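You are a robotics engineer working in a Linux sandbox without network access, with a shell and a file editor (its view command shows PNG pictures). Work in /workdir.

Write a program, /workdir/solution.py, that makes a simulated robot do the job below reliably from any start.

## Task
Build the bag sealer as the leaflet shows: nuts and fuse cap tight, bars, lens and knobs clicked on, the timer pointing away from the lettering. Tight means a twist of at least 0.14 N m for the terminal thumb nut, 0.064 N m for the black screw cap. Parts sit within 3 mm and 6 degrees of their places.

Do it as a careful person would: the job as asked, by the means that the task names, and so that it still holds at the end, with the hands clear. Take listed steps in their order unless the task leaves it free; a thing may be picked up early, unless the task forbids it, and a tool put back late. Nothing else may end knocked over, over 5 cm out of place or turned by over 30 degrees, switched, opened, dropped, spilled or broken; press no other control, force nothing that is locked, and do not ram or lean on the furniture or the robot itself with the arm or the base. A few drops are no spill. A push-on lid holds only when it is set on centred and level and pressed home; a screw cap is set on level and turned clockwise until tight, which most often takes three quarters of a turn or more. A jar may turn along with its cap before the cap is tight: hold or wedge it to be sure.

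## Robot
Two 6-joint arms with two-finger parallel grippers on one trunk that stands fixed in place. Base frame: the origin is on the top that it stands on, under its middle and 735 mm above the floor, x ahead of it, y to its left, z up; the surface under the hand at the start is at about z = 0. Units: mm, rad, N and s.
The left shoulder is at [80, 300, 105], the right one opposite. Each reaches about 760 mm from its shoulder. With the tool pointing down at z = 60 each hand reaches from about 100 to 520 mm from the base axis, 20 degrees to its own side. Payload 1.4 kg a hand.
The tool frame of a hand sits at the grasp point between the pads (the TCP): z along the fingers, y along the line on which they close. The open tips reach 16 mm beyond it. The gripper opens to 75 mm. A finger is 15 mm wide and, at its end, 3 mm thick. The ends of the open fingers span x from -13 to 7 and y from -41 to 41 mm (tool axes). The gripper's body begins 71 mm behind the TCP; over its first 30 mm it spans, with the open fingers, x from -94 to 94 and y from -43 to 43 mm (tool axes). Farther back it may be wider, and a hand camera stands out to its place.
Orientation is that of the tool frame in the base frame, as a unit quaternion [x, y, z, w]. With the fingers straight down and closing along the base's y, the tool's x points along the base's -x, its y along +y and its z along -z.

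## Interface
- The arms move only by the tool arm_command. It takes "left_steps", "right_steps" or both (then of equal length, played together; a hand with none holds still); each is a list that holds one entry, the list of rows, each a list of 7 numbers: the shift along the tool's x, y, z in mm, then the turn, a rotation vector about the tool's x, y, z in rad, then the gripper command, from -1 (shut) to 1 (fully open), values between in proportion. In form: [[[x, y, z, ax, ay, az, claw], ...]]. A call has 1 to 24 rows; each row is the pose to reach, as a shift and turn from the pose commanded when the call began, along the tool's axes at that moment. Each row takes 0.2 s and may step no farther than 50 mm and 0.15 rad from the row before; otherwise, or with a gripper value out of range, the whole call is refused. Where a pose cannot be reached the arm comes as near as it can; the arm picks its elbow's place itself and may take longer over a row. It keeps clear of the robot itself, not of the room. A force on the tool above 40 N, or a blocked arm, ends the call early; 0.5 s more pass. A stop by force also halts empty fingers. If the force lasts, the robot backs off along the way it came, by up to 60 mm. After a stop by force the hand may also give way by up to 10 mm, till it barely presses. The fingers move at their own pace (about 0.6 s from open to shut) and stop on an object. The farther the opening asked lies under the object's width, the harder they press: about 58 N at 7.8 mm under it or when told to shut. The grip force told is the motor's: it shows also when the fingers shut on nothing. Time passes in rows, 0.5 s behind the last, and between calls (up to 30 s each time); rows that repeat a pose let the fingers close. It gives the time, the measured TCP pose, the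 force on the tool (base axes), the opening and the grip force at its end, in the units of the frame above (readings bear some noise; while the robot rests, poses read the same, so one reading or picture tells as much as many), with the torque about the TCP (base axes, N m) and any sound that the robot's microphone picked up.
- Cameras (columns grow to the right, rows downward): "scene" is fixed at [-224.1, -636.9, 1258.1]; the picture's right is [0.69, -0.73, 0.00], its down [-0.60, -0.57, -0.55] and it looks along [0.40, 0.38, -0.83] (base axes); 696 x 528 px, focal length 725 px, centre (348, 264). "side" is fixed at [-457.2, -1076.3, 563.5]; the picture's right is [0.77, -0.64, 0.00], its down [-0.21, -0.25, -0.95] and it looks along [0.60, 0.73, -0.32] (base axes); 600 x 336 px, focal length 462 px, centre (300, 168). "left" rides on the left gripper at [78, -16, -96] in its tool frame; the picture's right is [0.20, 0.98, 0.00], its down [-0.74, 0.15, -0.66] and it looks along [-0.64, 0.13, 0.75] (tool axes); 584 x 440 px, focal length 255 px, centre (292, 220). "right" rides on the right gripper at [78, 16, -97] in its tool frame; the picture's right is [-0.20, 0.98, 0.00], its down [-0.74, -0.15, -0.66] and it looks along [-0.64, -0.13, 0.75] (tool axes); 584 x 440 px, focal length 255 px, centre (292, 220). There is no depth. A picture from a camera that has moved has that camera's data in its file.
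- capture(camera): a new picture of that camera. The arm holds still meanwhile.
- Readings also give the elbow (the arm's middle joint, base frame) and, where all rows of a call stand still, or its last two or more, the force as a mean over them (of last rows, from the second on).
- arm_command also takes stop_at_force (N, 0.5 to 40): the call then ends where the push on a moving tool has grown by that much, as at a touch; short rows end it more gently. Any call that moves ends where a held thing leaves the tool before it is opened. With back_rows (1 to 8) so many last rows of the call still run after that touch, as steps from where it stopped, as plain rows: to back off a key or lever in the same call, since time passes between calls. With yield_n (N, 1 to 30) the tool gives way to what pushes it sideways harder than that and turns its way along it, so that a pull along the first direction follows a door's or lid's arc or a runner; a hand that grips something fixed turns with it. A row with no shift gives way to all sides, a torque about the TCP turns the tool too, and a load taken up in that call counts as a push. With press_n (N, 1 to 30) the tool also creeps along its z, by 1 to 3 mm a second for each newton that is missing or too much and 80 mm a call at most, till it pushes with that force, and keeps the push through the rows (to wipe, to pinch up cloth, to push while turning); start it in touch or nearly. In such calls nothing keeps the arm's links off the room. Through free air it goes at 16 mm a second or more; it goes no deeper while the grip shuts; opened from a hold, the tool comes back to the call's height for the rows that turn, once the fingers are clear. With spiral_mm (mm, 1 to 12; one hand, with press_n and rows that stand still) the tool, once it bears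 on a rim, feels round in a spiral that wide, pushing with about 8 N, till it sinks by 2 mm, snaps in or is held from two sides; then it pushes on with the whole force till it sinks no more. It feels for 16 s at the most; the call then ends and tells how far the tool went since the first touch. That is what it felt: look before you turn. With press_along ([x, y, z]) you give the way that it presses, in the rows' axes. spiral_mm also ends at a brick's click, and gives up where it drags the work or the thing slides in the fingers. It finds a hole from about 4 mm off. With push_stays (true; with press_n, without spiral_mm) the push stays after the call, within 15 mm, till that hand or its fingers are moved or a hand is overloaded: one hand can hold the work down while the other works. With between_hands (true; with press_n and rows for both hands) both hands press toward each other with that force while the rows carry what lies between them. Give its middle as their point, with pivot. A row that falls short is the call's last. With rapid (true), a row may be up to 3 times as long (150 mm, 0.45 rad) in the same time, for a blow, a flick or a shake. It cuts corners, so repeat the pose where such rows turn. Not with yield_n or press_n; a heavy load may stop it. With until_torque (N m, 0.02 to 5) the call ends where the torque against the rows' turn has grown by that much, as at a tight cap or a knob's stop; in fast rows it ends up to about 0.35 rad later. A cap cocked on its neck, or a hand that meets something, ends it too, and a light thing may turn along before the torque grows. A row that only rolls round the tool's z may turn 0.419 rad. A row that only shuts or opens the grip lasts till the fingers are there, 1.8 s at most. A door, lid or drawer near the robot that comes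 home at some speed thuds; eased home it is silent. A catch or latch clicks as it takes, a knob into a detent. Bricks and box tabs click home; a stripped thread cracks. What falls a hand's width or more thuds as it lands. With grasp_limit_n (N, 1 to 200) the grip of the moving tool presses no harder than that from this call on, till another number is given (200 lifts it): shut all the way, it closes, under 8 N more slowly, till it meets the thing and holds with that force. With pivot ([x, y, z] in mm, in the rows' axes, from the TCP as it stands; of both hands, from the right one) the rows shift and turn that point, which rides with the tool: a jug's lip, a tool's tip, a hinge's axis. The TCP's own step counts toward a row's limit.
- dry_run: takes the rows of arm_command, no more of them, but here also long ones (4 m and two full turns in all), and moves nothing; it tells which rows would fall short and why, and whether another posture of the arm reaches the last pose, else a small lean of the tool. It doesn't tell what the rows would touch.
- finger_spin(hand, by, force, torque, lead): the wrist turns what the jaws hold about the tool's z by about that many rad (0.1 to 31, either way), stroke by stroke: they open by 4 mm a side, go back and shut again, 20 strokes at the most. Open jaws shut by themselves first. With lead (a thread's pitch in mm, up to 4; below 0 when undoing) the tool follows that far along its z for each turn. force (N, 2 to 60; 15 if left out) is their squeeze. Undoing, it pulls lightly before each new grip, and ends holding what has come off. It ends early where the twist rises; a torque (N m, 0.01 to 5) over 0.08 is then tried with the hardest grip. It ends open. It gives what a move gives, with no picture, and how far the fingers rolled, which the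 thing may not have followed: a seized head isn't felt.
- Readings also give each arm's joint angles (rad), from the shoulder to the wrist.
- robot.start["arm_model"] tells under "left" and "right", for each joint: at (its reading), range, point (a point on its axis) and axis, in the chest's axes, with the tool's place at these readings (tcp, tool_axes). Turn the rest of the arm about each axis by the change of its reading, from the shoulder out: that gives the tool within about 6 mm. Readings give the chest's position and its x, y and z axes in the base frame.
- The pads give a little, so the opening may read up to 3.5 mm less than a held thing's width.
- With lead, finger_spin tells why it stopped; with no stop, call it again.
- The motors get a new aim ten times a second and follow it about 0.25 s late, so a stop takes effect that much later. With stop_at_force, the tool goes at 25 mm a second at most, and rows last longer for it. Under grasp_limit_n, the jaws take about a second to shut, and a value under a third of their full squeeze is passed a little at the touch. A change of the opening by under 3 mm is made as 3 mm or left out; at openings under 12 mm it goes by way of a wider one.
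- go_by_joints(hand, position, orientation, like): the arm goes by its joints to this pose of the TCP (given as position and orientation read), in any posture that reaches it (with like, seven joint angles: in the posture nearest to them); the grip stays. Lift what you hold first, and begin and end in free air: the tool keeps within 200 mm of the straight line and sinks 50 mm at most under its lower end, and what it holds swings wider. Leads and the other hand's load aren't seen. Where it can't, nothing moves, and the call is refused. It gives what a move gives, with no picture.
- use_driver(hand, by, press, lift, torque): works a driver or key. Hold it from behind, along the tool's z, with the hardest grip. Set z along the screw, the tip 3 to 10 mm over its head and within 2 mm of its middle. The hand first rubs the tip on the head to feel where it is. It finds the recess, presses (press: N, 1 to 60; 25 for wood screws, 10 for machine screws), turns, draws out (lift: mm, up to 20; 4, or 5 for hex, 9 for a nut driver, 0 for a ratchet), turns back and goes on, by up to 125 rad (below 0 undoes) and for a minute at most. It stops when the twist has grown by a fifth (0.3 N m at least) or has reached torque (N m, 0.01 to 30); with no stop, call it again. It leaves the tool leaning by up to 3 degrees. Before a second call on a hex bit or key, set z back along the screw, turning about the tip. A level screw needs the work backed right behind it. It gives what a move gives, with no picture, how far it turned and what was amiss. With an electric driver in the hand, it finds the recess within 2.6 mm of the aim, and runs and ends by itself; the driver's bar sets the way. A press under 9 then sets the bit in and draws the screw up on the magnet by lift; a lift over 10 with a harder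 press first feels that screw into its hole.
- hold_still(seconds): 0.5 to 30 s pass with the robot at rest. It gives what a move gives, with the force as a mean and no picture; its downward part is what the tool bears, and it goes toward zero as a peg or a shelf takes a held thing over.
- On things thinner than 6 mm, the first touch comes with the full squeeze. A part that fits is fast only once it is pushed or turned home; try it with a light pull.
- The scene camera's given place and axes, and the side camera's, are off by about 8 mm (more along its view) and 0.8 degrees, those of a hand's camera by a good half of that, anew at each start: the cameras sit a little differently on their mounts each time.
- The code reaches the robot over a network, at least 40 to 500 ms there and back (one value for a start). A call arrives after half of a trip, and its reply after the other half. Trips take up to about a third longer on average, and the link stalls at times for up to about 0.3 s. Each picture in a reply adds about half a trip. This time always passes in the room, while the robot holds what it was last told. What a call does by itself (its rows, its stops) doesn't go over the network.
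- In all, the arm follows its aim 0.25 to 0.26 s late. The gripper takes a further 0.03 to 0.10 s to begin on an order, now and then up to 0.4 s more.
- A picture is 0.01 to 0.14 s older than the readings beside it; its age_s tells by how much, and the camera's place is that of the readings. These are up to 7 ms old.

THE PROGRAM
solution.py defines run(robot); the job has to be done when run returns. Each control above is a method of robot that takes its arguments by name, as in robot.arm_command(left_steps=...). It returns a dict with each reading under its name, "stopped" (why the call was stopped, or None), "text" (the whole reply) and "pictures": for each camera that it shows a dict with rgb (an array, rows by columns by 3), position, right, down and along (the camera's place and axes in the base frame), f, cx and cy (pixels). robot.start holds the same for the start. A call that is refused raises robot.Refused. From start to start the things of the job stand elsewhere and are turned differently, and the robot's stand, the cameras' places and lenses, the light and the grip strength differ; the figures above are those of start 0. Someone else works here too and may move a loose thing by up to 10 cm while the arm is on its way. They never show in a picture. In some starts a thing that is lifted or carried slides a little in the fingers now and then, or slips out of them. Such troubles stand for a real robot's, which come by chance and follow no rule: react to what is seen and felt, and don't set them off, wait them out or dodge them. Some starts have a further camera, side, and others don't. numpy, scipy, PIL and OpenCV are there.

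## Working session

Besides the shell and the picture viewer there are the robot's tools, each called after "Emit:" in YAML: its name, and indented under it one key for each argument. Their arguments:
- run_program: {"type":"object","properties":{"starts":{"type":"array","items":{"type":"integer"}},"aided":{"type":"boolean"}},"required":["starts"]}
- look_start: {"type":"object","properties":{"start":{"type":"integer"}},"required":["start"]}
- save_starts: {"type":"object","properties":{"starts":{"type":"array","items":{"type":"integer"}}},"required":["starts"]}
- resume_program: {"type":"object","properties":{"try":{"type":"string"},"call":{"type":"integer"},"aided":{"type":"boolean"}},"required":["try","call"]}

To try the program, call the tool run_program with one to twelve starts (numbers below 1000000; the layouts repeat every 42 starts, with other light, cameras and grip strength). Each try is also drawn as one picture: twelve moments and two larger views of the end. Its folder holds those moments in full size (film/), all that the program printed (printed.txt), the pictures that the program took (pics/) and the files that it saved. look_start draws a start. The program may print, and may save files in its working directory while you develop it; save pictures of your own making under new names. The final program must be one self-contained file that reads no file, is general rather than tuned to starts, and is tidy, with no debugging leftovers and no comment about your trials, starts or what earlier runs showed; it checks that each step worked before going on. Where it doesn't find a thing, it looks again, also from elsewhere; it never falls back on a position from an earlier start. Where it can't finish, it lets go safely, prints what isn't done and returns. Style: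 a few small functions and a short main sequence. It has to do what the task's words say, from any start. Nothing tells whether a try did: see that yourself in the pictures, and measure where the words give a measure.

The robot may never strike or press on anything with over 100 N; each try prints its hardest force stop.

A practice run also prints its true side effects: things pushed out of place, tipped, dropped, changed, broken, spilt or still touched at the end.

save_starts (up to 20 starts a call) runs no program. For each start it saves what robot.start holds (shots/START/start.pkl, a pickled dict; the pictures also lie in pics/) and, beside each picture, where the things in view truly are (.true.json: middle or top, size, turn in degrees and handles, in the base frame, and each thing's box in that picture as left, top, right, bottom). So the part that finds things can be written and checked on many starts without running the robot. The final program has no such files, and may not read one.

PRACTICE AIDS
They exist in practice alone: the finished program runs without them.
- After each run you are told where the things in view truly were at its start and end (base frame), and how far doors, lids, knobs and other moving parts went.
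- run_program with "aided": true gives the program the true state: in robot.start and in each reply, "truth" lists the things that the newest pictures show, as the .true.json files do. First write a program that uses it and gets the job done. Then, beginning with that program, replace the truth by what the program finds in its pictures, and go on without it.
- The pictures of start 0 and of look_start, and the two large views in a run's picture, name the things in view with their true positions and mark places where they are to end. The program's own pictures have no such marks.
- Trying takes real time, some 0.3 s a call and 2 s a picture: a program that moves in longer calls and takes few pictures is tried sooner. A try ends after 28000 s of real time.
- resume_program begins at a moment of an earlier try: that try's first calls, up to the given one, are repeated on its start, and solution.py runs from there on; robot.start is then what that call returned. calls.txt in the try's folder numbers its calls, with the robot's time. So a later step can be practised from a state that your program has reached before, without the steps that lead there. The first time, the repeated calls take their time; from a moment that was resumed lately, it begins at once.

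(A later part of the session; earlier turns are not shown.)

```bash
cd /workdir; ps aux | grep allseek | head; cat src/j_move.py src/k_main.py
```

```text
agent    14850  0.0  0.0   4320  2676 ?        S    05:57   0:00 grep allseek


# ---------------------------------------------------------------- taking a part and laying it down

def clamped(part, grip, hold):
    """How a part that lies between the open fingers will sit once they have shut on it."""
    rolls = part.round and abs(grip.tool[2, 1]) < 0.5
    axis, contact = hold[:3, :3] @ (Z if rolls else grip.tool[:3, 1]), place(hold, grip.contact)
    return pose(contact * [1, 0, 1], np.cross(axis, unit(axis * [1, 0, 1]) if rolls else Y)) @ pose(-contact) @ hold


def reach_for(cell, arm, part, grip):
    """Comes down round a part step by step, looking at it after each. False if it proves to lie the other way round."""
    known, views, lean = part.T, [], 0.5 if part.steady else 4
    arm.open(cell.ground(part).opening(known @ grip.tool, grip.width))
    top = cell.approach(arm, known @ grip.tool, 40)
    cov = doubt((3, 3, 2 * part.sharp), (lean, lean, 4 if part.round else 1.5), inv(known) @ pose(place(known, part.middle)))
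    if part.round:
        cov[5] = cov[:, 5] = 0
    for height in [*range(top, 30, -25), 14, 0]:
        goal = arm.raised(part.T @ grip.tool, height)
        arm.creep(goal)
        if height < 30:
            arm.settle(arm.forward(goal), place(inv(grip.tool), part.ends(0) / 3 + grip.contact), 1.2)
        views.append(arm.look())
        found = fit(part.shape, known, cov, views, cell.scenery(part), (0.3, 0.1), 300)
        part.T = pointed(part, moved(known, found.steps[-1]), views[-1:], 30)
        log('    see h%d'%height,np.array(found.supports)*100, twist(inv(known)@part.T)*DEG, 'miss', twist(inv(arm.tool)@part.T@grip.tool)*DEG)
        snap(views[-1],[(part.shape,part.T)],'p_'+part.name)
        if found.supports[-1] < 0.6 * part.sure:
            raise Trouble(f"the {part.name} is not where it was")
        if height == 14 and turn_round(part, views):
            arm.creep(arm.raised(arm.tool, 30))
            return False
    return True


def pick(cell, arm, part, grip):
    """Grips the part that lies between the fingers, lifts it and looks how it sits."""
    arm.hold = arm.taken = clamped(part, grip, inv(arm.tool) @ part.T)
    arm.grip, arm.source = grip, part.T
    if norm(place(arm.hold, grip.contact) - place(inv(grip.tool), grip.contact)) > 6:
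        raise Trouble(f"the fingers did not get round the {part.name}")
    arm.shut(part.squeeze)
    log('  gap', arm.gap, 'width', grip.width, arm.reply[arm.side+'_grasp_force'])
    if not arm.holds:
        arm.open(grip.width + 10)
        raise Trouble(f"the fingers did not shut on the {part.name} alone")
    arm.load, part.T, part.handled = part, None, True
    if within(arm, part.depth):
        draw_out(arm)
    arm.creep(arm.raised(arm.tool, 25))
    cell.measure(arm, arm.look())


def release(cell, arm):
    """Opens the fingers and takes them away: upward, or backward where one of them lies under the part."""
    part, tool = arm.load, arm.tool
    part.T, part.steady, arm.load = arm.held, False, None
    arm.open(min(cell.ground(part).opening(tool, arm.grip.width), arm.grip.width + 12))
    under = abs(tool[2, 1])
    arm.creep(arm.raised(tool @ at(0, 0, -8 - 25 * under), 20 * (1 - under)))


def set_down(cell, arm, T):
    """Lays the held part down in about this pose, which may be a little aslant, and lets it go."""
    part, tool = arm.load, T @ inv(arm.hold)
    if np.isinf(effort(arm, tool[None], cell.ground(), arm.grip.width)):
        tool = T @ arm.grip.tool
    floor = place(landed(cell, part, T), part.points)[:, 2].min()
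    top = cell.approach(arm, tool, 25)
    cell.measure(arm, arm.look())
    tool = at(0, 0, floor - place(tool @ arm.hold, part.points)[:, 2].min()) @ tool
    tool = at(0, 0, max(0, -1 - cell.ground().clearance(tool, arm.gap + 6, 1))) @ tool
    for height in (*range(top, 10, -20), 3, -2):
        arm.creep(arm.raised(tool, height), 3)
    release(cell, arm)
    part.T = landed(cell, part, part.T)


# ---------------------------------------------------------------- putting a part in its place

# where to try a part, in mm from its seat: along the camera's view, where a picture tells least, and across it
PECKS = np.array([(0, 0), (0.9, 0.4), (0, -0.4), (1.8, 0), (-0.9, 0), (0, 0.9), (0, -0.9), (-1.8, 0)])


def heights(arm, seat):
    """How far the ends of the held part still are from a seat, along the way in."""
    return place(inv(seat) @ arm.held, arm.load.ends(0))[:, 2]


def within(arm, height):
    """Whether the held part is on its way in, at less than this height over its seat."""
    ends = arm.load.ends(0)
    misses = place(inv(arm.load.goal) @ arm.held @ arm.load.symmetries, ends) - ends
    return ((norm(misses[..., :2] * arm.load.care, axis=2) < 5.5) & (misses[..., 2] > -3.5) & (misses[..., 2] < height)).all(1).any()


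def way_in(arm, entry):
    """The turn, for each mm, of the one joint that moves the part's tip most nearly along its way in; and a frame with z along that move."""
    _, axes, points = arm.chain.links(arm.joints(entry @ inv(arm.hold)))
    moves = np.cross(axes, place(entry, arm.load.tip * Z) - points) @ entry[:3, :3]
    k = 1 if entry[2, 2] > 0.9 else abs(unit(moves)[:5, 2]).argmax()
    return np.eye(6)[k] / moves[k, 2], entry @ pose(turn=np.cross(Z, unit(moves[k] / moves[k, 2])))


def before(arm, entry, distance):
    """The joint angles that hold the part this far before its entry: the last 8 mm on the arc of one joint, the rest above."""
    q = arm.joints(entry @ inv(arm.hold)) + min(distance, 8) * way_in(arm, entry)[0]
    return arm.raised(arm.forward(q), max(distance - 8, 0))


def take_bearings(cell, arm):
    """Looks where the hand is, how the part sits in it, and how the thing stands that is to take the part."""
    view, base = cell.locate(arm), arm.load.base
    cell.measure(arm, view)
    if base is not cell.body:
        others = cell.scenery(base) + [(arm.load.shape, arm.held)]
        base.T = fit(base.shape, base.T, doubt((0.5, 0.5, 0.3), (0.7, 1, 0.4)), [view], others, count=800).T
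        log('    base',twist(inv(base.goal)@base.T)*DEG)


def line_up(cell, arm, spot, care):
    """Brings the part to 5 mm before a spot over its seat, till the picture shows it there; care weighs the miss in x and y."""
    part = arm.load
    for _ in range(5):
        take_bearings(cell, arm)
        entry = part.goal @ pose(spot)
        goal, points = arm.forward(before(arm, entry, 5)), place(arm.hold, part.ends(part.tip))
        frame = way_in(arm, entry)[1][:3, :3] * [*care, 1]
        miss = (place(goal, points) - place(arm.tool, points)) @ frame
        log('  miss', miss.ravel(), 'tilt %.1f'%angle(goal[:3,2],arm.tool[:3,2]), 't', arm.reply['t'])
        if norm(miss[:, :2], axis=1).max() < 0.55 and abs(miss[:, 2]).max() < 2.8:
            return
        arm.settle(goal, points, 0.4, frame)
    if abs(miss).max() > 5:
        raise Trouble(f"the {part.name} does not come over its place")


def enter(arm, entry):
    """Moves the part 3 mm past an entry by one joint alone, so that friction keeps the other joints where they are."""
    rate, length = -way_in(arm, entry)[0], heights(arm, entry).mean() + 3
    aim, q = arm.chain.solve(np.array([arm.aim, arm.read]))[0]
    steps = np.outer(np.minimum(np.arange(2, max(length, 0) + 4, 2), length), rate)
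    arm.play(np.where(rate != 0, q + arm.lead(q, np.sign(rate)) + steps, aim))


def wiggle(arm, force):
    """Pushes lightly and rocks the wrist round, to free a part that has caught."""
    push, around = arm.strain(force), np.arange(16) * np.pi / 4
    rocking = np.outer(np.cos(around), [0, 0, 0, 1, 0, 0]) + np.outer(np.sin(around), [0, 0, 0, 0, 1, 1])
    arm.bear(np.vstack([push + rocking * (arm.lead(arm.q, np.ones(6)) + 0.008), push, push]))


def slide_in(arm, seat):
    """Feeds the part toward its seat, to its stop or till it will go no farther."""
    part, least, stalls = arm.load, np.inf, 0
    while (left := heights(arm, seat).mean() - part.stop) > 0.8:
        step = min(left + 2, 6)
        stalls = 0 if left < least - 0.3 * step else stalls + 1
        if stalls and (left < 2.5 or stalls > 2 or part.hinged):
            return
        if stalls:
            wiggle(arm, -seat[:3, 2] * (4 * stalls if part.push else 4))
            state(arm,seat,'  wiggled')
        least, left = min(least, left), heights(arm, seat).mean() - part.stop
        arm.creep(arm.joints(seat @ at(0, 0, part.stop + max(left - step, -2)) @ inv(arm.hold)), 2.5)
        state(arm,seat,'  slid')


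def insert(cell, arm):
    """Brings the held part before its seat, slides it in and pushes it home; where it catches, draws back and aims anew."""
    part, entry = arm.load, arm.load.goal @ at(0, 0, arm.load.depth)
    top = cell.approach(arm, arm.forward(before(arm, entry, 8)), 20)
    take_bearings(cell, arm)
    for distance in (*range(top + 8, 15, -20), 6):
        arm.creep(before(arm, entry, distance))
    away, pushes = unit(-(inv(arm.hold) @ arm.mount)[:3, 3] * [1, 1, 0]), 0
    for offset in PECKS @ [away, np.cross(Z, away)]:
        line_up(cell, arm, offset + part.depth * Z, part.care)
        seat, arm.sounds = part.goal @ pose(offset), ""
        state(arm,seat,'  lined')
        enter(arm, seat @ at(0, 0, part.depth))
        state(arm,seat,'  entered')
        slide_in(arm, seat)
        take_bearings(cell, arm)
        state(arm,part.goal,'  looked')
        truth_log(cell,arm,part)
        if arm.clicked or within(arm, part.guided):
            if bed(cell, arm) if part.hinged else push_home(arm):
                return
            pushes += 1
        draw_out(arm)
        if pushes > 2 or angle(arm.hold[:3, 2], arm.grip.tool[2, :3]) > 8:
            break
    if part.name == "pin":
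        cell.lever.done, cell.lever.suspect = False, True
    raise Trouble(f"the {part.name} does not go in")


def bed(cell, arm):
    """Lowers the lever's hub into its saddle and works it to the bottom, to which it does not slide by itself. True if it lies there."""
    part = arm.load
    arm.creep(before(arm, part.goal, 7))
    line_up(cell, arm, Z, (1, 0.3))
    state(arm,part.goal,'  over bed')
    enter(arm, part.goal @ pose(Z))
    state(arm,part.goal,'  entered bed')
    truth_log(cell,arm,part)
    for shift in (-5, 5, 0):
        arm.creep(arm.joints(part.goal @ at(shift, 0, -4) @ inv(arm.hold)), 2.5)
        state(arm,part.goal,'  rocked')
        truth_log(cell,arm,part)
    arm.relax()
    take_bearings(cell, arm)
    state(arm,part.goal,'  bedded')
    truth_log(cell,arm,part)
    return within(arm, 4)


def draw_out(arm):
    """Takes the held part back along its way in, to before its entry."""
    part, tool, now = arm.load, arm.tool, heights(arm, arm.load.goal).mean()
    for height in np.r_[now + 12:part.depth:12, part.depth + 7]:
        arm.creep(arm.joints(pose((height - now) * part.goal[:3, 2]) @ tool))


def push_home(arm):
    """Pushes the part harder and harder, till a step past its click or with the most that it needs. False if it does not stay clicked."""
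    way, forces = -arm.held[:3, 2], range(10, arm.load.push + 1, 4)
    try:
        for force in forces:
            last = arm.clicked or force == forces[-1]
            arm.press(force * way)
            state(arm,arm.load.goal,'  push %d'%force)
            if last:
                arm.relax()
                state(arm,arm.load.goal,'  relaxed')
                if arm.clicked:
                    break
    except Trouble:
        arm.relax()
    return arm.clicked or not arm.load.clicks


def inspect(cell, arm, part, height):
    """Looks where a part lies that has been let go and should be this high over its seat."""
    view, frame = cell.locate(arm), pose(part.middle)
    exact, loose = (fit(part.shape, T, doubt(mm, degrees, frame), [view], cell.scenery(part), count=500)
                    for T, mm, degrees in ((part.goal @ at(0, 0, height), (0.7, 0.7, 0.4), 1), (part.T, (2.5, 2.5, 2), 3)))
    found, least = (loose, 0.48) if loose.support > exact.support + 0.06 else (exact, 0.33)
    part.T = found.T
    log('  inspect %.2f %.2f'%(exact.support,loose.support),twist(inv(part.goal)@exact.T)*DEG,twist(inv(part.goal)@loose.T)*DEG)
    snap(view,[(part.shape,part.T)],'r_'+part.name)
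    truth_log(cell,arm,part)
    if found.support < least:
        part.forget()
        raise Trouble(f"the {part.name} is not where it was let go")


def in_place(part, height):
    """Whether a part is seen to lie at its seat, or no more than this high over it."""
    ends, slack = (part.ends(0), 2.3) if part.name == "pin" else (part.ends(part.middle[2]), 1)
    for T in inv(part.goal) @ part.T @ part.symmetries:
        miss = place(T, ends) - ends
        if angle(T[:3, 2], Z) < 8 * slack and norm(miss[:, :2], axis=1).max() < 2.4 * slack and miss[:, 2].mean() < height + 2.4 * slack:
            return True
    return False


# ---------------------------------------------------------------- screwing

IDLE_TWIST = 0.11  # N m that the joints' friction may add to the reading


def stroke(arm, part, path):
    """Grips the part, turns it along a path and opens. True if it resists with more twist than it needs, or the grip slips on it."""
    arm.shut(part.squeeze)
    if not arm.holds:
        raise Trouble(f"the fingers did not shut on the {part.name} alone")
    try:
        arm.trace(path + arm.strain(-2 * Z))
        tight = arm.reply[arm.side + "_wrist_torque"][2] > part.twist + IDLE_TWIST
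    except Trouble as trouble:
        if "left the tool" not in str(trouble):
            raise
        tight = True
    r=arm.reply; log('  stroke',tight,'gap',arm.gap,r[arm.side+'_grasp_force'],'torque',r[arm.side+'_wrist_torque'],'F',r[arm.side+'_wrist_force'],'lag',arm.lag*1000,'t',r['t'])
    arm.open(arm.grip.width + 12)
    return tight


def tighten(cell, part):
    """Turns a nut or cap clockwise, stroke by stroke, down its thread and on till it has three times been felt to be tight."""
    arm, grip, tools = best_stroke(cell, part)
    log('stroke',arm.side,len(tools)*7.5,'lean %.0f'%angle(tools[0,:3,2],-Z))
    arm.open(grip.width + 12)
    top = cell.approach(arm, tools[0], 25)
    cell.locate(arm)
    for height in (*range(top, 10, -20), 0):
        arm.creep(arm.raised(tools[0], height))
    cell.locate(arm)
    path, tight, arm.grip = arm.solve(tools)[0], 0, grip
    for _ in range(11 * 48 // len(tools)):
        arm.settle(tools[0], place(inv(grip.tool), [grip.contact]), 1.5)
        part.thread -= (len(tools) - 1) / 48
        tight += stroke(arm, part, path) and part.thread < 0
        if tight == 3:
            break
        arm.trace(path[abs(path - arm.q).max(1).argmin() + 1::-1])
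    arm.creep(arm.raised(arm.tool, 25))
    inspect(cell, arm, part, 0)
    if tight < 3 or not in_place(part, 0):
        raise Trouble(f"the {part.name} does not come tight")


# ---------------------------------------------------------------- the job

def look_round(cell):
    """Finds the furniture and all parts that are not yet mounted."""
    cell.survey()
    find_furniture(cell)
    for part in cell.parts:
        if part.done:
            part.T = part.goal
        elif part.name == "fuse" and part.T is None:
            part.T = cell.trays[1].T @ SOCKET @ at(0, 0, 6)
    seek(cell, [part for part in cell.parts if not part.done], cell.views)
    cell.known = True
    dev_report(cell)


def let_go(cell):
    """Puts back what a hand still holds, and lifts both hands."""
    for arm in cell.arms:
        with contextlib.suppress(Trouble):
            if arm.load and norm((arm.held - arm.load.goal)[:3, 3]) < arm.load.depth + 4:
                draw_out(arm)
        with contextlib.suppress(Trouble):
            if arm.load and arm.holds:
                set_down(cell, arm, arm.source)
        with contextlib.suppress(Trouble):
            if arm.claw < -0.99:
                if arm.load:
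                    arm.load.T, arm.load = cell.ground().drop(arm.load, arm.held), None
                arm.open(arm.gap + 12)
            arm.creep(arm.raised(arm.tool, 30))


def move(cell, part):
    """One move of a part: into its place, or to where it can be gripped better."""
    try:
        arm, grip, part.T, goal, final = checked_plan(cell, part)
        part.shun(arm, grip)
        if not reach_for(cell, arm, part, grip):
            return
    except Trouble:
        part.forget()
        raise
    pick(cell, arm, part, grip)
    if not final:
        set_down(cell, arm, goal)
        truth_log(cell,arm,part)
        return
    part.seat = inv(part.base.T) @ goal
    insert(cell, arm)
    try:
        release(cell, arm)
    finally:
        part.done, part.suspect = part.clicks and arm.clicked, False
    truth_log(cell,arm,part)
    if not part.clicks:
        inspect(cell, arm, part, part.loose)


def advance(cell, part):
    """Takes a part one step nearer to being mounted."""
    if part.T is None:
        for other in cell.parts:
            other.T = other.T if other.done else None
        raise Trouble(f"the {part.name} is not to be seen")
    if part.clicks or part.suspect or not in_place(part, part.loose):
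        return move(cell, part)
    if part.twist:
        tighten(cell, part)
    part.done = True


def build(cell):
    """Mounts the parts in their order; after any trouble, looks round anew and goes on from what is there."""
    while part := next((part for part in cell.parts if not part.done), None):
        if not part.tries: log('==',part.name,'t',max(a.reply['t'] for a in cell.arms),'cpu %.0f'%time.process_time())
        dev_cap(cell)
        part.tries += 1
        if part.tries > 18:
            raise Trouble(f"the {part.name} could not be mounted")
        try:
            if not cell.known or part.T is None:
                look_round(cell)
            advance(cell, part)
        except Trouble as trouble:
            log('TROUBLE',trouble)
            let_go(cell)
            cell.known = False
        if part.done:
            part.T = part.goal


def run(robot):
    watch(robot)
    cell = Cell(robot)
    try:
        build(cell)
    except (Trouble, robot.Refused) as trouble:
        print(f"Stopped, as {trouble}. Not done:", ", ".join(part.name for part in cell.parts if not part.done))
        let_go(cell)
    for arm in cell.arms:
        with contextlib.suppress(Trouble):
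            cell.travel(arm, posture(arm, *PARKED))
    log('end t',max(a.reply['t'] for a in cell.arms),'cpu',time.process_time())
```

```bash
cd /workdir; cat src/f_arm.py src/h_cell.py
```

```text
# ---------------------------------------------------------------- one arm

# by how many mrad each motor trails: on its own, and more for each 300 mm at which its joint bears the wrist
FRICTION = np.array([[7.5, -3.85, 2, 8.4, 13, 13], [0, 21.1, 15.2, 34, 0, 0]])
SAG = np.array([[0, 1, -2.5, 0, 0, 0], [0, -3.5, 0, 0, 0, 0]])
STIFFNESS = np.array([80, 80, 80, 10, 10, 10]) * 1000
UP = np.array([0, -1.0, 0, 0, 0, 0])


class Trouble(Exception):
    """A step did not work."""


class Arm:
    """An arm and its camera. Poses are true ones, except for read and aim, which are those of the motors."""

    def __init__(self, robot, side):
        self.robot, self.side, self.sign, self.flaws = robot, side, 1 if side == "left" else -1, FLAW_MEAN
        self.chain = Chain(robot.start["arm_model"][side], np.array(robot.start["chest position"]))
        self.claw, self.extra, self.sounds, self.refused = 1.0, np.zeros((2, 2, 6)), "", []
        self.note(robot.start)
        self.aim = self.read
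        self.given = self.mount = inv(self.read) @ camera_pose(robot.start["pictures"][side])
        self.gain, self.offset = np.ones(3), np.eye(4)
        self.other = self.load = self.grip = self.source = self.hold = self.taken = None

    def note(self, reply):
        side = self.side
        self.q = np.array(reply[side + "_joint angles"])[JOINTS]
        self.read = pose(reply[side + "_position"], Rotation.from_quat(reply[side + "_orientation"]).as_rotvec())
        self.gap, self.reply = reply[side + "_finger_gap"], reply
        self.sounds += str(reply.get("heard", ""))
        heard(self)

    def flaw(self, q):
        return moved(np.eye(4), flaw_slopes(self.chain, q) @ self.flaws)

    @property
    def lag(self):
        return np.linalg.lstsq(self.chain.jacobian(self.q), twist(inv(self.read) @ self.aim), rcond=None)[0]

    @property
    def geared(self):
        """The reading, less the play of the gears toward the side that each motor pulls to."""
        return moved(self.read, -self.chain.jacobian(self.q) @ (PLAY * np.tanh(self.lag / 0.004)))

    @property
    def tool(self):
        return self.offset @ self.geared @ self.flaw(self.q)

    @property
    def held(self):
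        return self.tool @ self.hold

    @property
    def holds(self):
        return abs(self.gap - self.grip.width + 1) < 2.8

    @property
    def clicked(self):
        return max(self.sounds.rfind("snap"), self.sounds.rfind("click")) > self.sounds.rfind("pop")

    def solve(self, poses, rounds=2):
        """The joint readings that truly bring the tool to these poses, and the room that the joints have left."""
        q, room = self.chain.solve(poses)
        for _ in range(rounds):
            q, room = self.chain.solve(inv(self.offset) @ poses @ inv(self.flaw(q)))
        return q, room

    def joints(self, tool):
        return self.solve(tool)[0][0]

    def forward(self, q):
        return self.offset @ self.chain.forward(q) @ self.flaw(q)

    def lead(self, q, way):
        """How far ahead the motors must aim for the joints to move this way against their friction."""
        _, axes, points = self.chain.links(q)
        lever = abs((np.cross(Z, points[..., 4:5, :] - points) * axes).sum(-1)) / 300
        return (way * np.maximum(FRICTION[0] + FRICTION[1] * lever, 7.5) + abs(way) * (SAG[0] + SAG[1] * lever)) / 1000

    def send(self, aims, **options):
        """Plays the aims as rows."""
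        for first in range(0, len(aims), 24):
            rows = [[*map(float, twist(inv(self.aim) @ aim)), self.claw] for aim in aims[first:first + 24]]
            self.note(self.robot.arm_command(**{self.side + "_steps": [rows]}, **options))
            self.aim = aims[first:first + 24][-1]
            if self.reply["stopped"] or "out of reach" in self.reply["text"]:
                short, self.aim, why = twist(inv(self.read) @ self.aim), self.read, self.reply["stopped"]
                self.anchor()
                if why or norm(short[:3]) > 25 or norm(short[3:]) > 0.2:
                    raise Trouble(f"the {self.side} arm was stopped: {why or 'out of reach'}")
            elif "leant" in self.reply["text"]:
                raise Trouble(f"the {self.side} arm touched something")

    def reaches(self, route, tool, gap):
        """Asks the robot whether the hand can come down from a route to a pose, with the lead that this takes, without meeting it."""
        route, q = np.array([self.q, *route]), self.joints(tool)
        marks = np.cumsum([0, *norm(np.diff(route, axis=0), axis=1)])
        path = np.transpose([np.interp(np.linspace(0, marks[-1], 15)[1:], marks, angles) for angles in route.T])
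        path = np.vstack([path, q, q + 1.2 * self.lead(q, np.tanh((q - route[-1]) / 0.01))])
        steps = np.array([twist(inv(self.aim) @ T) for T in self.chain.forward(path)])
        for last, step in itertools.pairwise(steps[:, 3:]):
            step[:] = min(step, step - 2 * np.pi * unit(step), key=lambda same: norm(same - last))
        rows = [[*map(float, step), min(1.0, 2 * gap / 75 - 1)] for step in steps]
        text = self.robot.dry_run(**{self.side + "_steps": [rows]})["text"]
        short = "15 (" in text or "16 (" in text
        self.refused += [tool] * short
        log('    dry',short,text[:150])
        return not short

    def play(self, path, **options):
        """Aims at these joint angles in turn, with rows put in between where a step is too long for one."""
        rows = [self.chain.solve(self.aim)[0][0]]
        for goal in path:
            step = twist(inv(self.chain.forward(rows[-1])) @ self.chain.forward(goal))
            rows += list(np.linspace(rows[-1], goal, int(max(norm(step[:3]) / 40, norm(step[3:]) / 0.145)) + 2)[1:])
        self.send(self.chain.forward(np.array(rows[1:])), **options)

    def follow(self, path, pace=30.0):
        """Goes through the joint angles of a path, easing in and out, at pace mm a row at most."""
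        for goal in path:
            start = self.chain.solve(self.aim)[0][0]
            between = self.chain.forward(np.linspace(start, goal, 21))
            steps = np.array([twist(inv(a) @ b) for a, b in zip(between, between[1:])])
            rows = int(25 * max(norm(steps[:, :3], axis=1).max() / pace, norm(steps[:, 3:], axis=1).max() / 0.14)) + 1
            share = np.arange(1, rows + 1) / rows
            share -= 0.22 * np.sin(2 * np.pi * share) / (2 * np.pi)
            self.play(start + np.outer(share, goal - start))

    def trace(self, path):
        """Runs through joint angles that lie close together, leading each joint past its friction."""
        self.play(path + self.lead(path, np.tanh(np.gradient(path, axis=0) / 0.003)))

    def open(self, gap):
        self.claw = min(1.0, 2 * gap / 75 - 1)
        self.send([self.aim])

    def shut(self, force):
        self.claw = -1.0
        self.send([self.aim], grasp_limit_n=force)

    def raised(self, tool, height):
        """The joint angles that lift a pose: straight up where the arm can, curving away from its foot if that is near, else by the shoulder."""
        outward = (tool[:3, 3] - self.chain.points[0]) * [1, 1, 0]
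        away = np.clip(5 - norm(outward) / 30, 0, 1) * height * min(height / 80, 0.5) * unit(outward)
        q, room = self.solve(np.array([pose(height * Z + away) @ tool, tool]))
        return q[0] if room[0] > 0.06 else q[1] + UP * height / max(norm(outward), 150)

    def creep(self, goal, pace=5.0):
        """Goes a short way to these joint angles, leading each joint past its friction."""
        change = goal - self.chain.solve(self.geared)[0][0]
        change *= abs(change) > 0.002
        rows = int(max(norm(self.chain.jacobian(self.q)[:3] @ change) / pace, abs(change).max() / 0.05)) + 1
        start = self.chain.solve(self.read)[0][0]
        ramp = start + np.outer(np.r_[1:rows + 1, rows] / rows, change)
        self.play(np.vstack([ramp + self.lead(ramp, np.sign(change)), start + change]))
        crept(self,start,change)

    def strain(self, force, torque=(0, 0, 0)):
        """How far beyond their places the motors must aim for the fingertips to exert a force and a torque."""
        force, torque = np.array([force, torque]) @ self.tool[:3, :3]
        return self.chain.jacobian(self.q).T @ np.r_[force, torque + np.cross(8 * Z, force)] / STIFFNESS

    def bear(self, strains):
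        self.play(self.chain.solve(self.read)[0] + strains)

    def press(self, force):
        strain = self.strain(force)
        self.bear(np.array([(self.lag + strain) / 2, strain, strain, strain]))

    def relax(self):
        for share in (0.5, 0, 0):
            self.bear(np.array([share * self.lag] * 2))

    def anchor(self):
        """Makes sure that the motors aim where they are thought to, which a stop or a press leaves in doubt."""
        with contextlib.suppress(self.robot.Refused):
            self.note(self.robot.go_by_joints(hand=self.side, position=self.aim[:3, 3].tolist(),
                                              orientation=Rotation.from_matrix(self.aim[:3, :3]).as_quat().tolist()))

    def settle(self, goal, points, tolerance, frame=np.eye(4)):
        """Brings points that ride with the tool to where they are at the goal: roughly, then with the wrist across the frame's z."""
        self.extra[0] = 0
        for _ in range(10):
            tool, J = self.tool, self.chain.jacobian(self.q)
            miss, error = (place(goal, points) - place(tool, points)) @ frame[:3, :3], twist(inv(tool) @ goal)
            across = norm(miss[:, :2], axis=1).max()
            if across > 3.5 or abs(miss[:, 2]).max() > 2.2 or norm(error[3:]) > 0.035:
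                change = np.linalg.lstsq(J, error, rcond=None)[0]
                self.nudge(change * (abs(change) > 0.003))
            elif across > tolerance:
                moves = (J[:3, 3:].T[:, None] + np.cross(J[3:, 3:].T[:, None], points)) @ tool[:3, :3].T @ frame[:3, :2]
                change = np.linalg.lstsq(np.vstack([moves.reshape(3, -1).T, np.diag([10, 10, 20])]),
                                         np.r_[miss[:, :2].ravel(), 0, 0, 0], rcond=None)[0]
                self.nudge(np.r_[0, 0, 0, change * (abs(change) > 0.0008)])
            else:
                log('    settled',_,'%.1f'%across,miss[:,2])
                return
        log('    UNSETTLED','%.1f'%across,miss[:,2],'extra',(self.extra*1000).reshape(4,6).round().astype(int).tolist())
        self.anchor()

    def nudge(self, change):
        """Turns the joints a little: by leading them past their friction, or for the least steps by a short kick."""
        J, before, way, lag = self.chain.jacobian(self.q), self.geared, np.sign(change), self.lag
        small = abs(change) < 0.006
        kind = small.astype(int), (change > 0).astype(int), range(6)
        lead = self.lead(self.q, way) * (1 + small) + way * self.extra[kind]
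        rest = np.where((change == 0) & (abs(lag) < 0.005), lag, change)
        self.bear(np.array([rest + lead + 1.5 * small * change, *[rest + ~small * lead] * 2, rest, rest]))
        short = way * (change - np.linalg.lstsq(J, twist(inv(before) @ self.geared), rcond=None)[0])
        self.extra[kind] = np.minimum(self.extra[kind] + np.clip(np.where(small, 1.2, 0.5) * short, -0.004, 0.004), 0.025)

    def look(self):
        picture = self.robot.capture(camera=self.side)["pictures"][self.side]
        view = View(picture, self.gain, self.tool @ self.mount, [(fingers(self.gap, 0.7), inv(self.mount))])
        view.arm, view.read, view.slopes = self, self.geared, flaw_slopes(self.chain, self.q)
        return view


def camera_pose(picture):
    axes = np.transpose([picture[name] for name in ("right", "down", "along")])
    return pose(picture["position"], Rotation.from_matrix(axes).as_rotvec())


# ---------------------------------------------------------------- the work cell

SURVEY = [(0, 340, 175, 9, 0), (0, 430, 150, 13, 0), (25, 430, 150, 13, 0), (40, 340, 175, 9, 0), (15, 340, 175, 9, 0),
          (35, 230, 175, 5, 0), (30, 180, 165, 3, 100), (-10, 230, 175, 5, 0), (-30, 180, 165, 3, -100), (-55, 230, 175, 5, 0),
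          (-70, 330, 175, 9, 0), (-45, 340, 175, 9, 0), (-30, 430, 150, 13, 0), (-15, 340, 175, 9, 0)]


def true_mount(given, views):
    """Where a camera sits on its hand, by how the open fingers show in its views."""
    shape, cov = fingers(75), doubt((2.5, 2.9, 6), 0.4, given)
    starts = [given @ at(*shift) @ inv(given) for shift in itertools.product((-4, 0, 4), (-4, 0, 4), (-8, 0, 8))]
    T = max((fit(shape, T, cov, views) for T in starts), key=lambda found: found.support).T
    for _ in range(2):
        T = fit(shape, T, cov / 16, views).T
    return inv(T) @ given


class Cell:
    """The two arms and all that is known to be on the table."""

    def __init__(self, robot):
        self.arms = [Arm(robot, side) for side in ("left", "right")]
        self.arms[0].other, self.arms[1].other = self.arms[::-1]
        self.body, self.rest = Thing("body", body_shape()), Thing("rest", REST)
        self.parts = parts(self.body)
        self.lever = self.parts[-1].base
        self.trays = [Thing("tray", tray_shape(colour), outline=tray_outline(colour)) for colour in (BLUE, GREY)]
        self.obstacles = [Thing("mast", Shape([rod(55, 0, 110, BLACK, at(30, -20))]), np.eye(4))]
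        self.views, self.surveys, self.known = [], 0, False

    def things(self, *but):
        return [thing for thing in (self.body, *self.trays, self.rest, *self.parts) if thing.T is not None and thing not in but]

    def scenery(self, *but):
        return [(thing.shape, thing.T) for thing in self.things(*but)]

    def ground(self, *but):
        return Ground(self.things(*but) + self.obstacles)

    def level(self, points):
        """The height of the table, the tray or the body's deck under each point."""
        within = lambda thing, *half: (abs(place(inv(thing.T), points)[..., :2]) < half).all(-1)
        return np.maximum(DECK * within(self.body, 175, 55), 6 * (within(self.trays[0], 103, 118) | within(self.trays[1], 103, 118)))

    def hover(self, part, T):
        """How high the lowest spot of a part in this pose is over that level."""
        points = place(T, part.points)
        return points[:, 2].min() - self.level(points[points[:, 2] < points[:, 2].min() + 1].mean(0))

    def survey(self):
        """Looks over the table with each hand, each time from other places, and finds each camera's colour cast and place."""
        ground, shift, self.views = self.ground(), [8 * np.sin(2 * self.surveys), 0, 0, 0, 0], []
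        self.surveys += 1
        for arm in self.arms:
            arm.anchor()
            self.travel(arm, posture(arm, *PARKED))
            arm.open(75)
        for arm in self.arms:
            views = []
            for stop in SURVEY:
                choices = posture(arm, *np.add(stop, shift)) + np.outer(np.arange(0, 0.6, 0.05), UP)
                self.travel(arm, choices[np.argmax(ground.leeway(arm, choices, 20) > 0)])
                views.append(arm.look())
            self.travel(arm, posture(arm, *PARKED))
            gain = TABLE / np.median([tone for view in views for tone in table_tone(view.rgb)], 0)
            arm.gain = arm.gain * gain
            for view in views:
                view.rgb *= gain
                view.T, view.near = arm.given, []
            if arm.mount is arm.given:
                arm.mount = true_mount(arm.given, views[::4])
            for view in views:
                view.near = [(fingers(75, 0.7), inv(arm.mount))]
            self.views += views
        self.place_views()

    def place_views(self):
        for view in self.views:
            view.tool = moved(view.read, view.slopes @ view.arm.flaws)
            view.T = view.tool @ view.arm.mount

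    def calibrate(self, marks, blurs):
        """Finds the flaws of both arms together with the places of some large things."""
        cov = block_diag(*[np.diag(FLAW_SIZE ** 2)] * 2, *[doubt((15, 15, 0.01), (0.001, 0.001, 4))] * len(marks))
        slots = np.split(np.eye(len(cov)), np.cumsum([len(FLAW_SIZE)] * 2 + [6] * len(marks))[:-1])
        for blur in blurs:
            sights = []
            for view, (mark, slot) in itertools.product(self.views, zip(marks, slots[2:])):
                if view.pixels(place(mark.T, mark.outline.points))[1].mean() > 0.2:
                    frame = inv(mark.T) @ view.tool
                    H = slot - adjoint(frame) @ view.slopes @ slots[self.arms.index(view.arm)]
                    sights.append(Sight(view, mark.outline, mark.T, [(m.outline, m.T) for m in marks if m is not mark], H, doubt(0.5, 0.2, frame)))
            found = align(sights, cov, 400, blur, sum((FLAW_MEAN - arm.flaws) @ slot for arm, slot in zip(self.arms, slots)))
            for arm, slot in zip(self.arms, slots):
                arm.flaws = arm.flaws + slot @ found.step
            for mark, slot in zip(marks, slots[2:]):
                mark.T = moved(mark.T, slot @ found.step)
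            self.place_views()
        log('calibrated', found.support)

    def route(self, arm, goal):
        """A way to these joint angles, with the elbow opened and the shoulder raised as far as the arm and the things on the table ask."""
        ground, ends = self.ground(), np.array([arm.chain.solve(arm.aim)[0][0], goal])
        detours = [np.maximum(ends - [0, 0, bend, 0, 0, 0], np.minimum(ends, 0.15)) for bend in (0, 0.25, 0.5)]
        detour = detours[np.argmin([crowding(arm, np.linspace(*way, 20)).max() + k for k, way in enumerate(detours)])]
        for margin, lifts in itertools.product((16, 6), sorted(itertools.product((0, 0.1, 0.2, 0.35, 0.5, 0.7), repeat=2), key=sum)):
            corners = np.vstack([ends[0], detour, ends[1]]) + np.outer(np.repeat(lifts, 2), UP)
            if ground.leeway(arm, np.vstack([np.linspace(*corners[k:k + 2], n) for k, n in enumerate((4, 40, 4))]), margin).min() > 0:
                return [q for last, q in itertools.pairwise([ends[0], *corners, goal]) if (q != last).any()]
        raise Trouble(f"the {arm.side} arm has no free way")

    def travel(self, arm, goal):
        arm.offset = np.eye(4)
        arm.follow(self.route(arm, goal), 30 if arm.load else 45)
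        arm.anchor()

    def make_way(self, arm, tool):
        """Parks the other hand out of this one's way to a pose."""
        aside, parked = (posture(arm.other, *spot) for spot in (ASIDE, PARKED))
        choices = [aside] if abs(tool[1, 3] - arm.other.chain.points[0, 1]) < 170 else [aside, parked]
        if abs(choices - arm.other.q).max(1).min() > 0.1:
            self.travel(arm.other, choices[-1])

    def approach(self, arm, tool, least):
        """Goes to where the hand is safely above a pose, and gives that height."""
        self.make_way(arm, tool)
        ground = self.ground()
        height = next((h for h in range(least, 140, 10) if ground.leeway(arm, arm.raised(tool, h), 10) > 4), 140)
        self.travel(arm, arm.raised(tool, height))
        return height

    def locate(self, arm):
        """Takes a picture and corrects the hand's pose by how the body shows in it."""
        view, body, tool = arm.look(), self.body, arm.tool
        others = self.scenery(body) + ([(arm.load.shape, arm.held)] if arm.load else [])
        fits = []
        for size in itertools.takewhile(lambda _: not fits or fits[0].support < 0.6, (1.5, 5)):
            fits.append(fit(body.shape, body.T, doubt(size, size / 3, inv(body.T) @ tool), [view], others, count=1500))
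        found = fits[-1] if fits[-1].support > fits[0].support + 0.02 else fits[0]
        if found.support < 0.35:
            snap(view,[(body.shape,body.T)],'lost')
            raise Trouble("the body is not where it was")
        log('    locate',*('%.2f'%f.support for f in fits), twist(inv(tool) @ body.T @ inv(found.T) @ tool)*DEG)
        arm.offset = body.T @ inv(found.T) @ arm.offset
        view.T = arm.tool @ arm.mount
        return view

    def measure(self, arm, view):
        """Finds how the part sits in the fingers. The farther it seems to have slid in them, the better that has to show."""
        part, tool, pads = arm.load, arm.tool, pose(place(arm.taken, arm.grip.contact))
        if not arm.holds:
            raise Trouble(f"the {part.name} is not well in the fingers")

        def refit(hold, mm=1, degrees=2, across=1.0):
            cov = doubt((mm, 0.2 * across, mm if mm > 1 else part.sharp), (across, degrees, 0.7 * across), inv(hold) @ pads)
            found = fit(part.shape, tool @ hold, cov, [view], self.scenery())
            return found.support, inv(tool) @ found.T

        (best, hold), taken = refit(arm.taken), arm.taken
        log('    measure %.2f'%best, twist(inv(pads)@hold@inv(taken)@pads)*DEG)
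        for swing, mm, degrees in [(0, 4, 10)] + [(swing, 1, 2) for swing in (-5, 5, -10, 10) if not part.round]:
            support, slid = refit(refit(pads @ turn(Y, swing) @ inv(pads) @ taken, mm, degrees, 0.1)[1])
            slide = twist(inv(pads) @ slid @ inv(taken) @ pads)
            support -= 0.04 + 0.012 * norm(slide[:3]) + 0.2 * norm(slide[3:])
            if support > best:
                log('    SLID %.2f'%support, slide*DEG)
                best, hold, arm.taken = support, slid, slid
        arm.hold = inv(tool) @ pointed(part, tool @ hold, [view], 25)
        snap(view,[(part.shape,arm.held),(self.body.shape,self.body.T)],'m_'+part.name)
```

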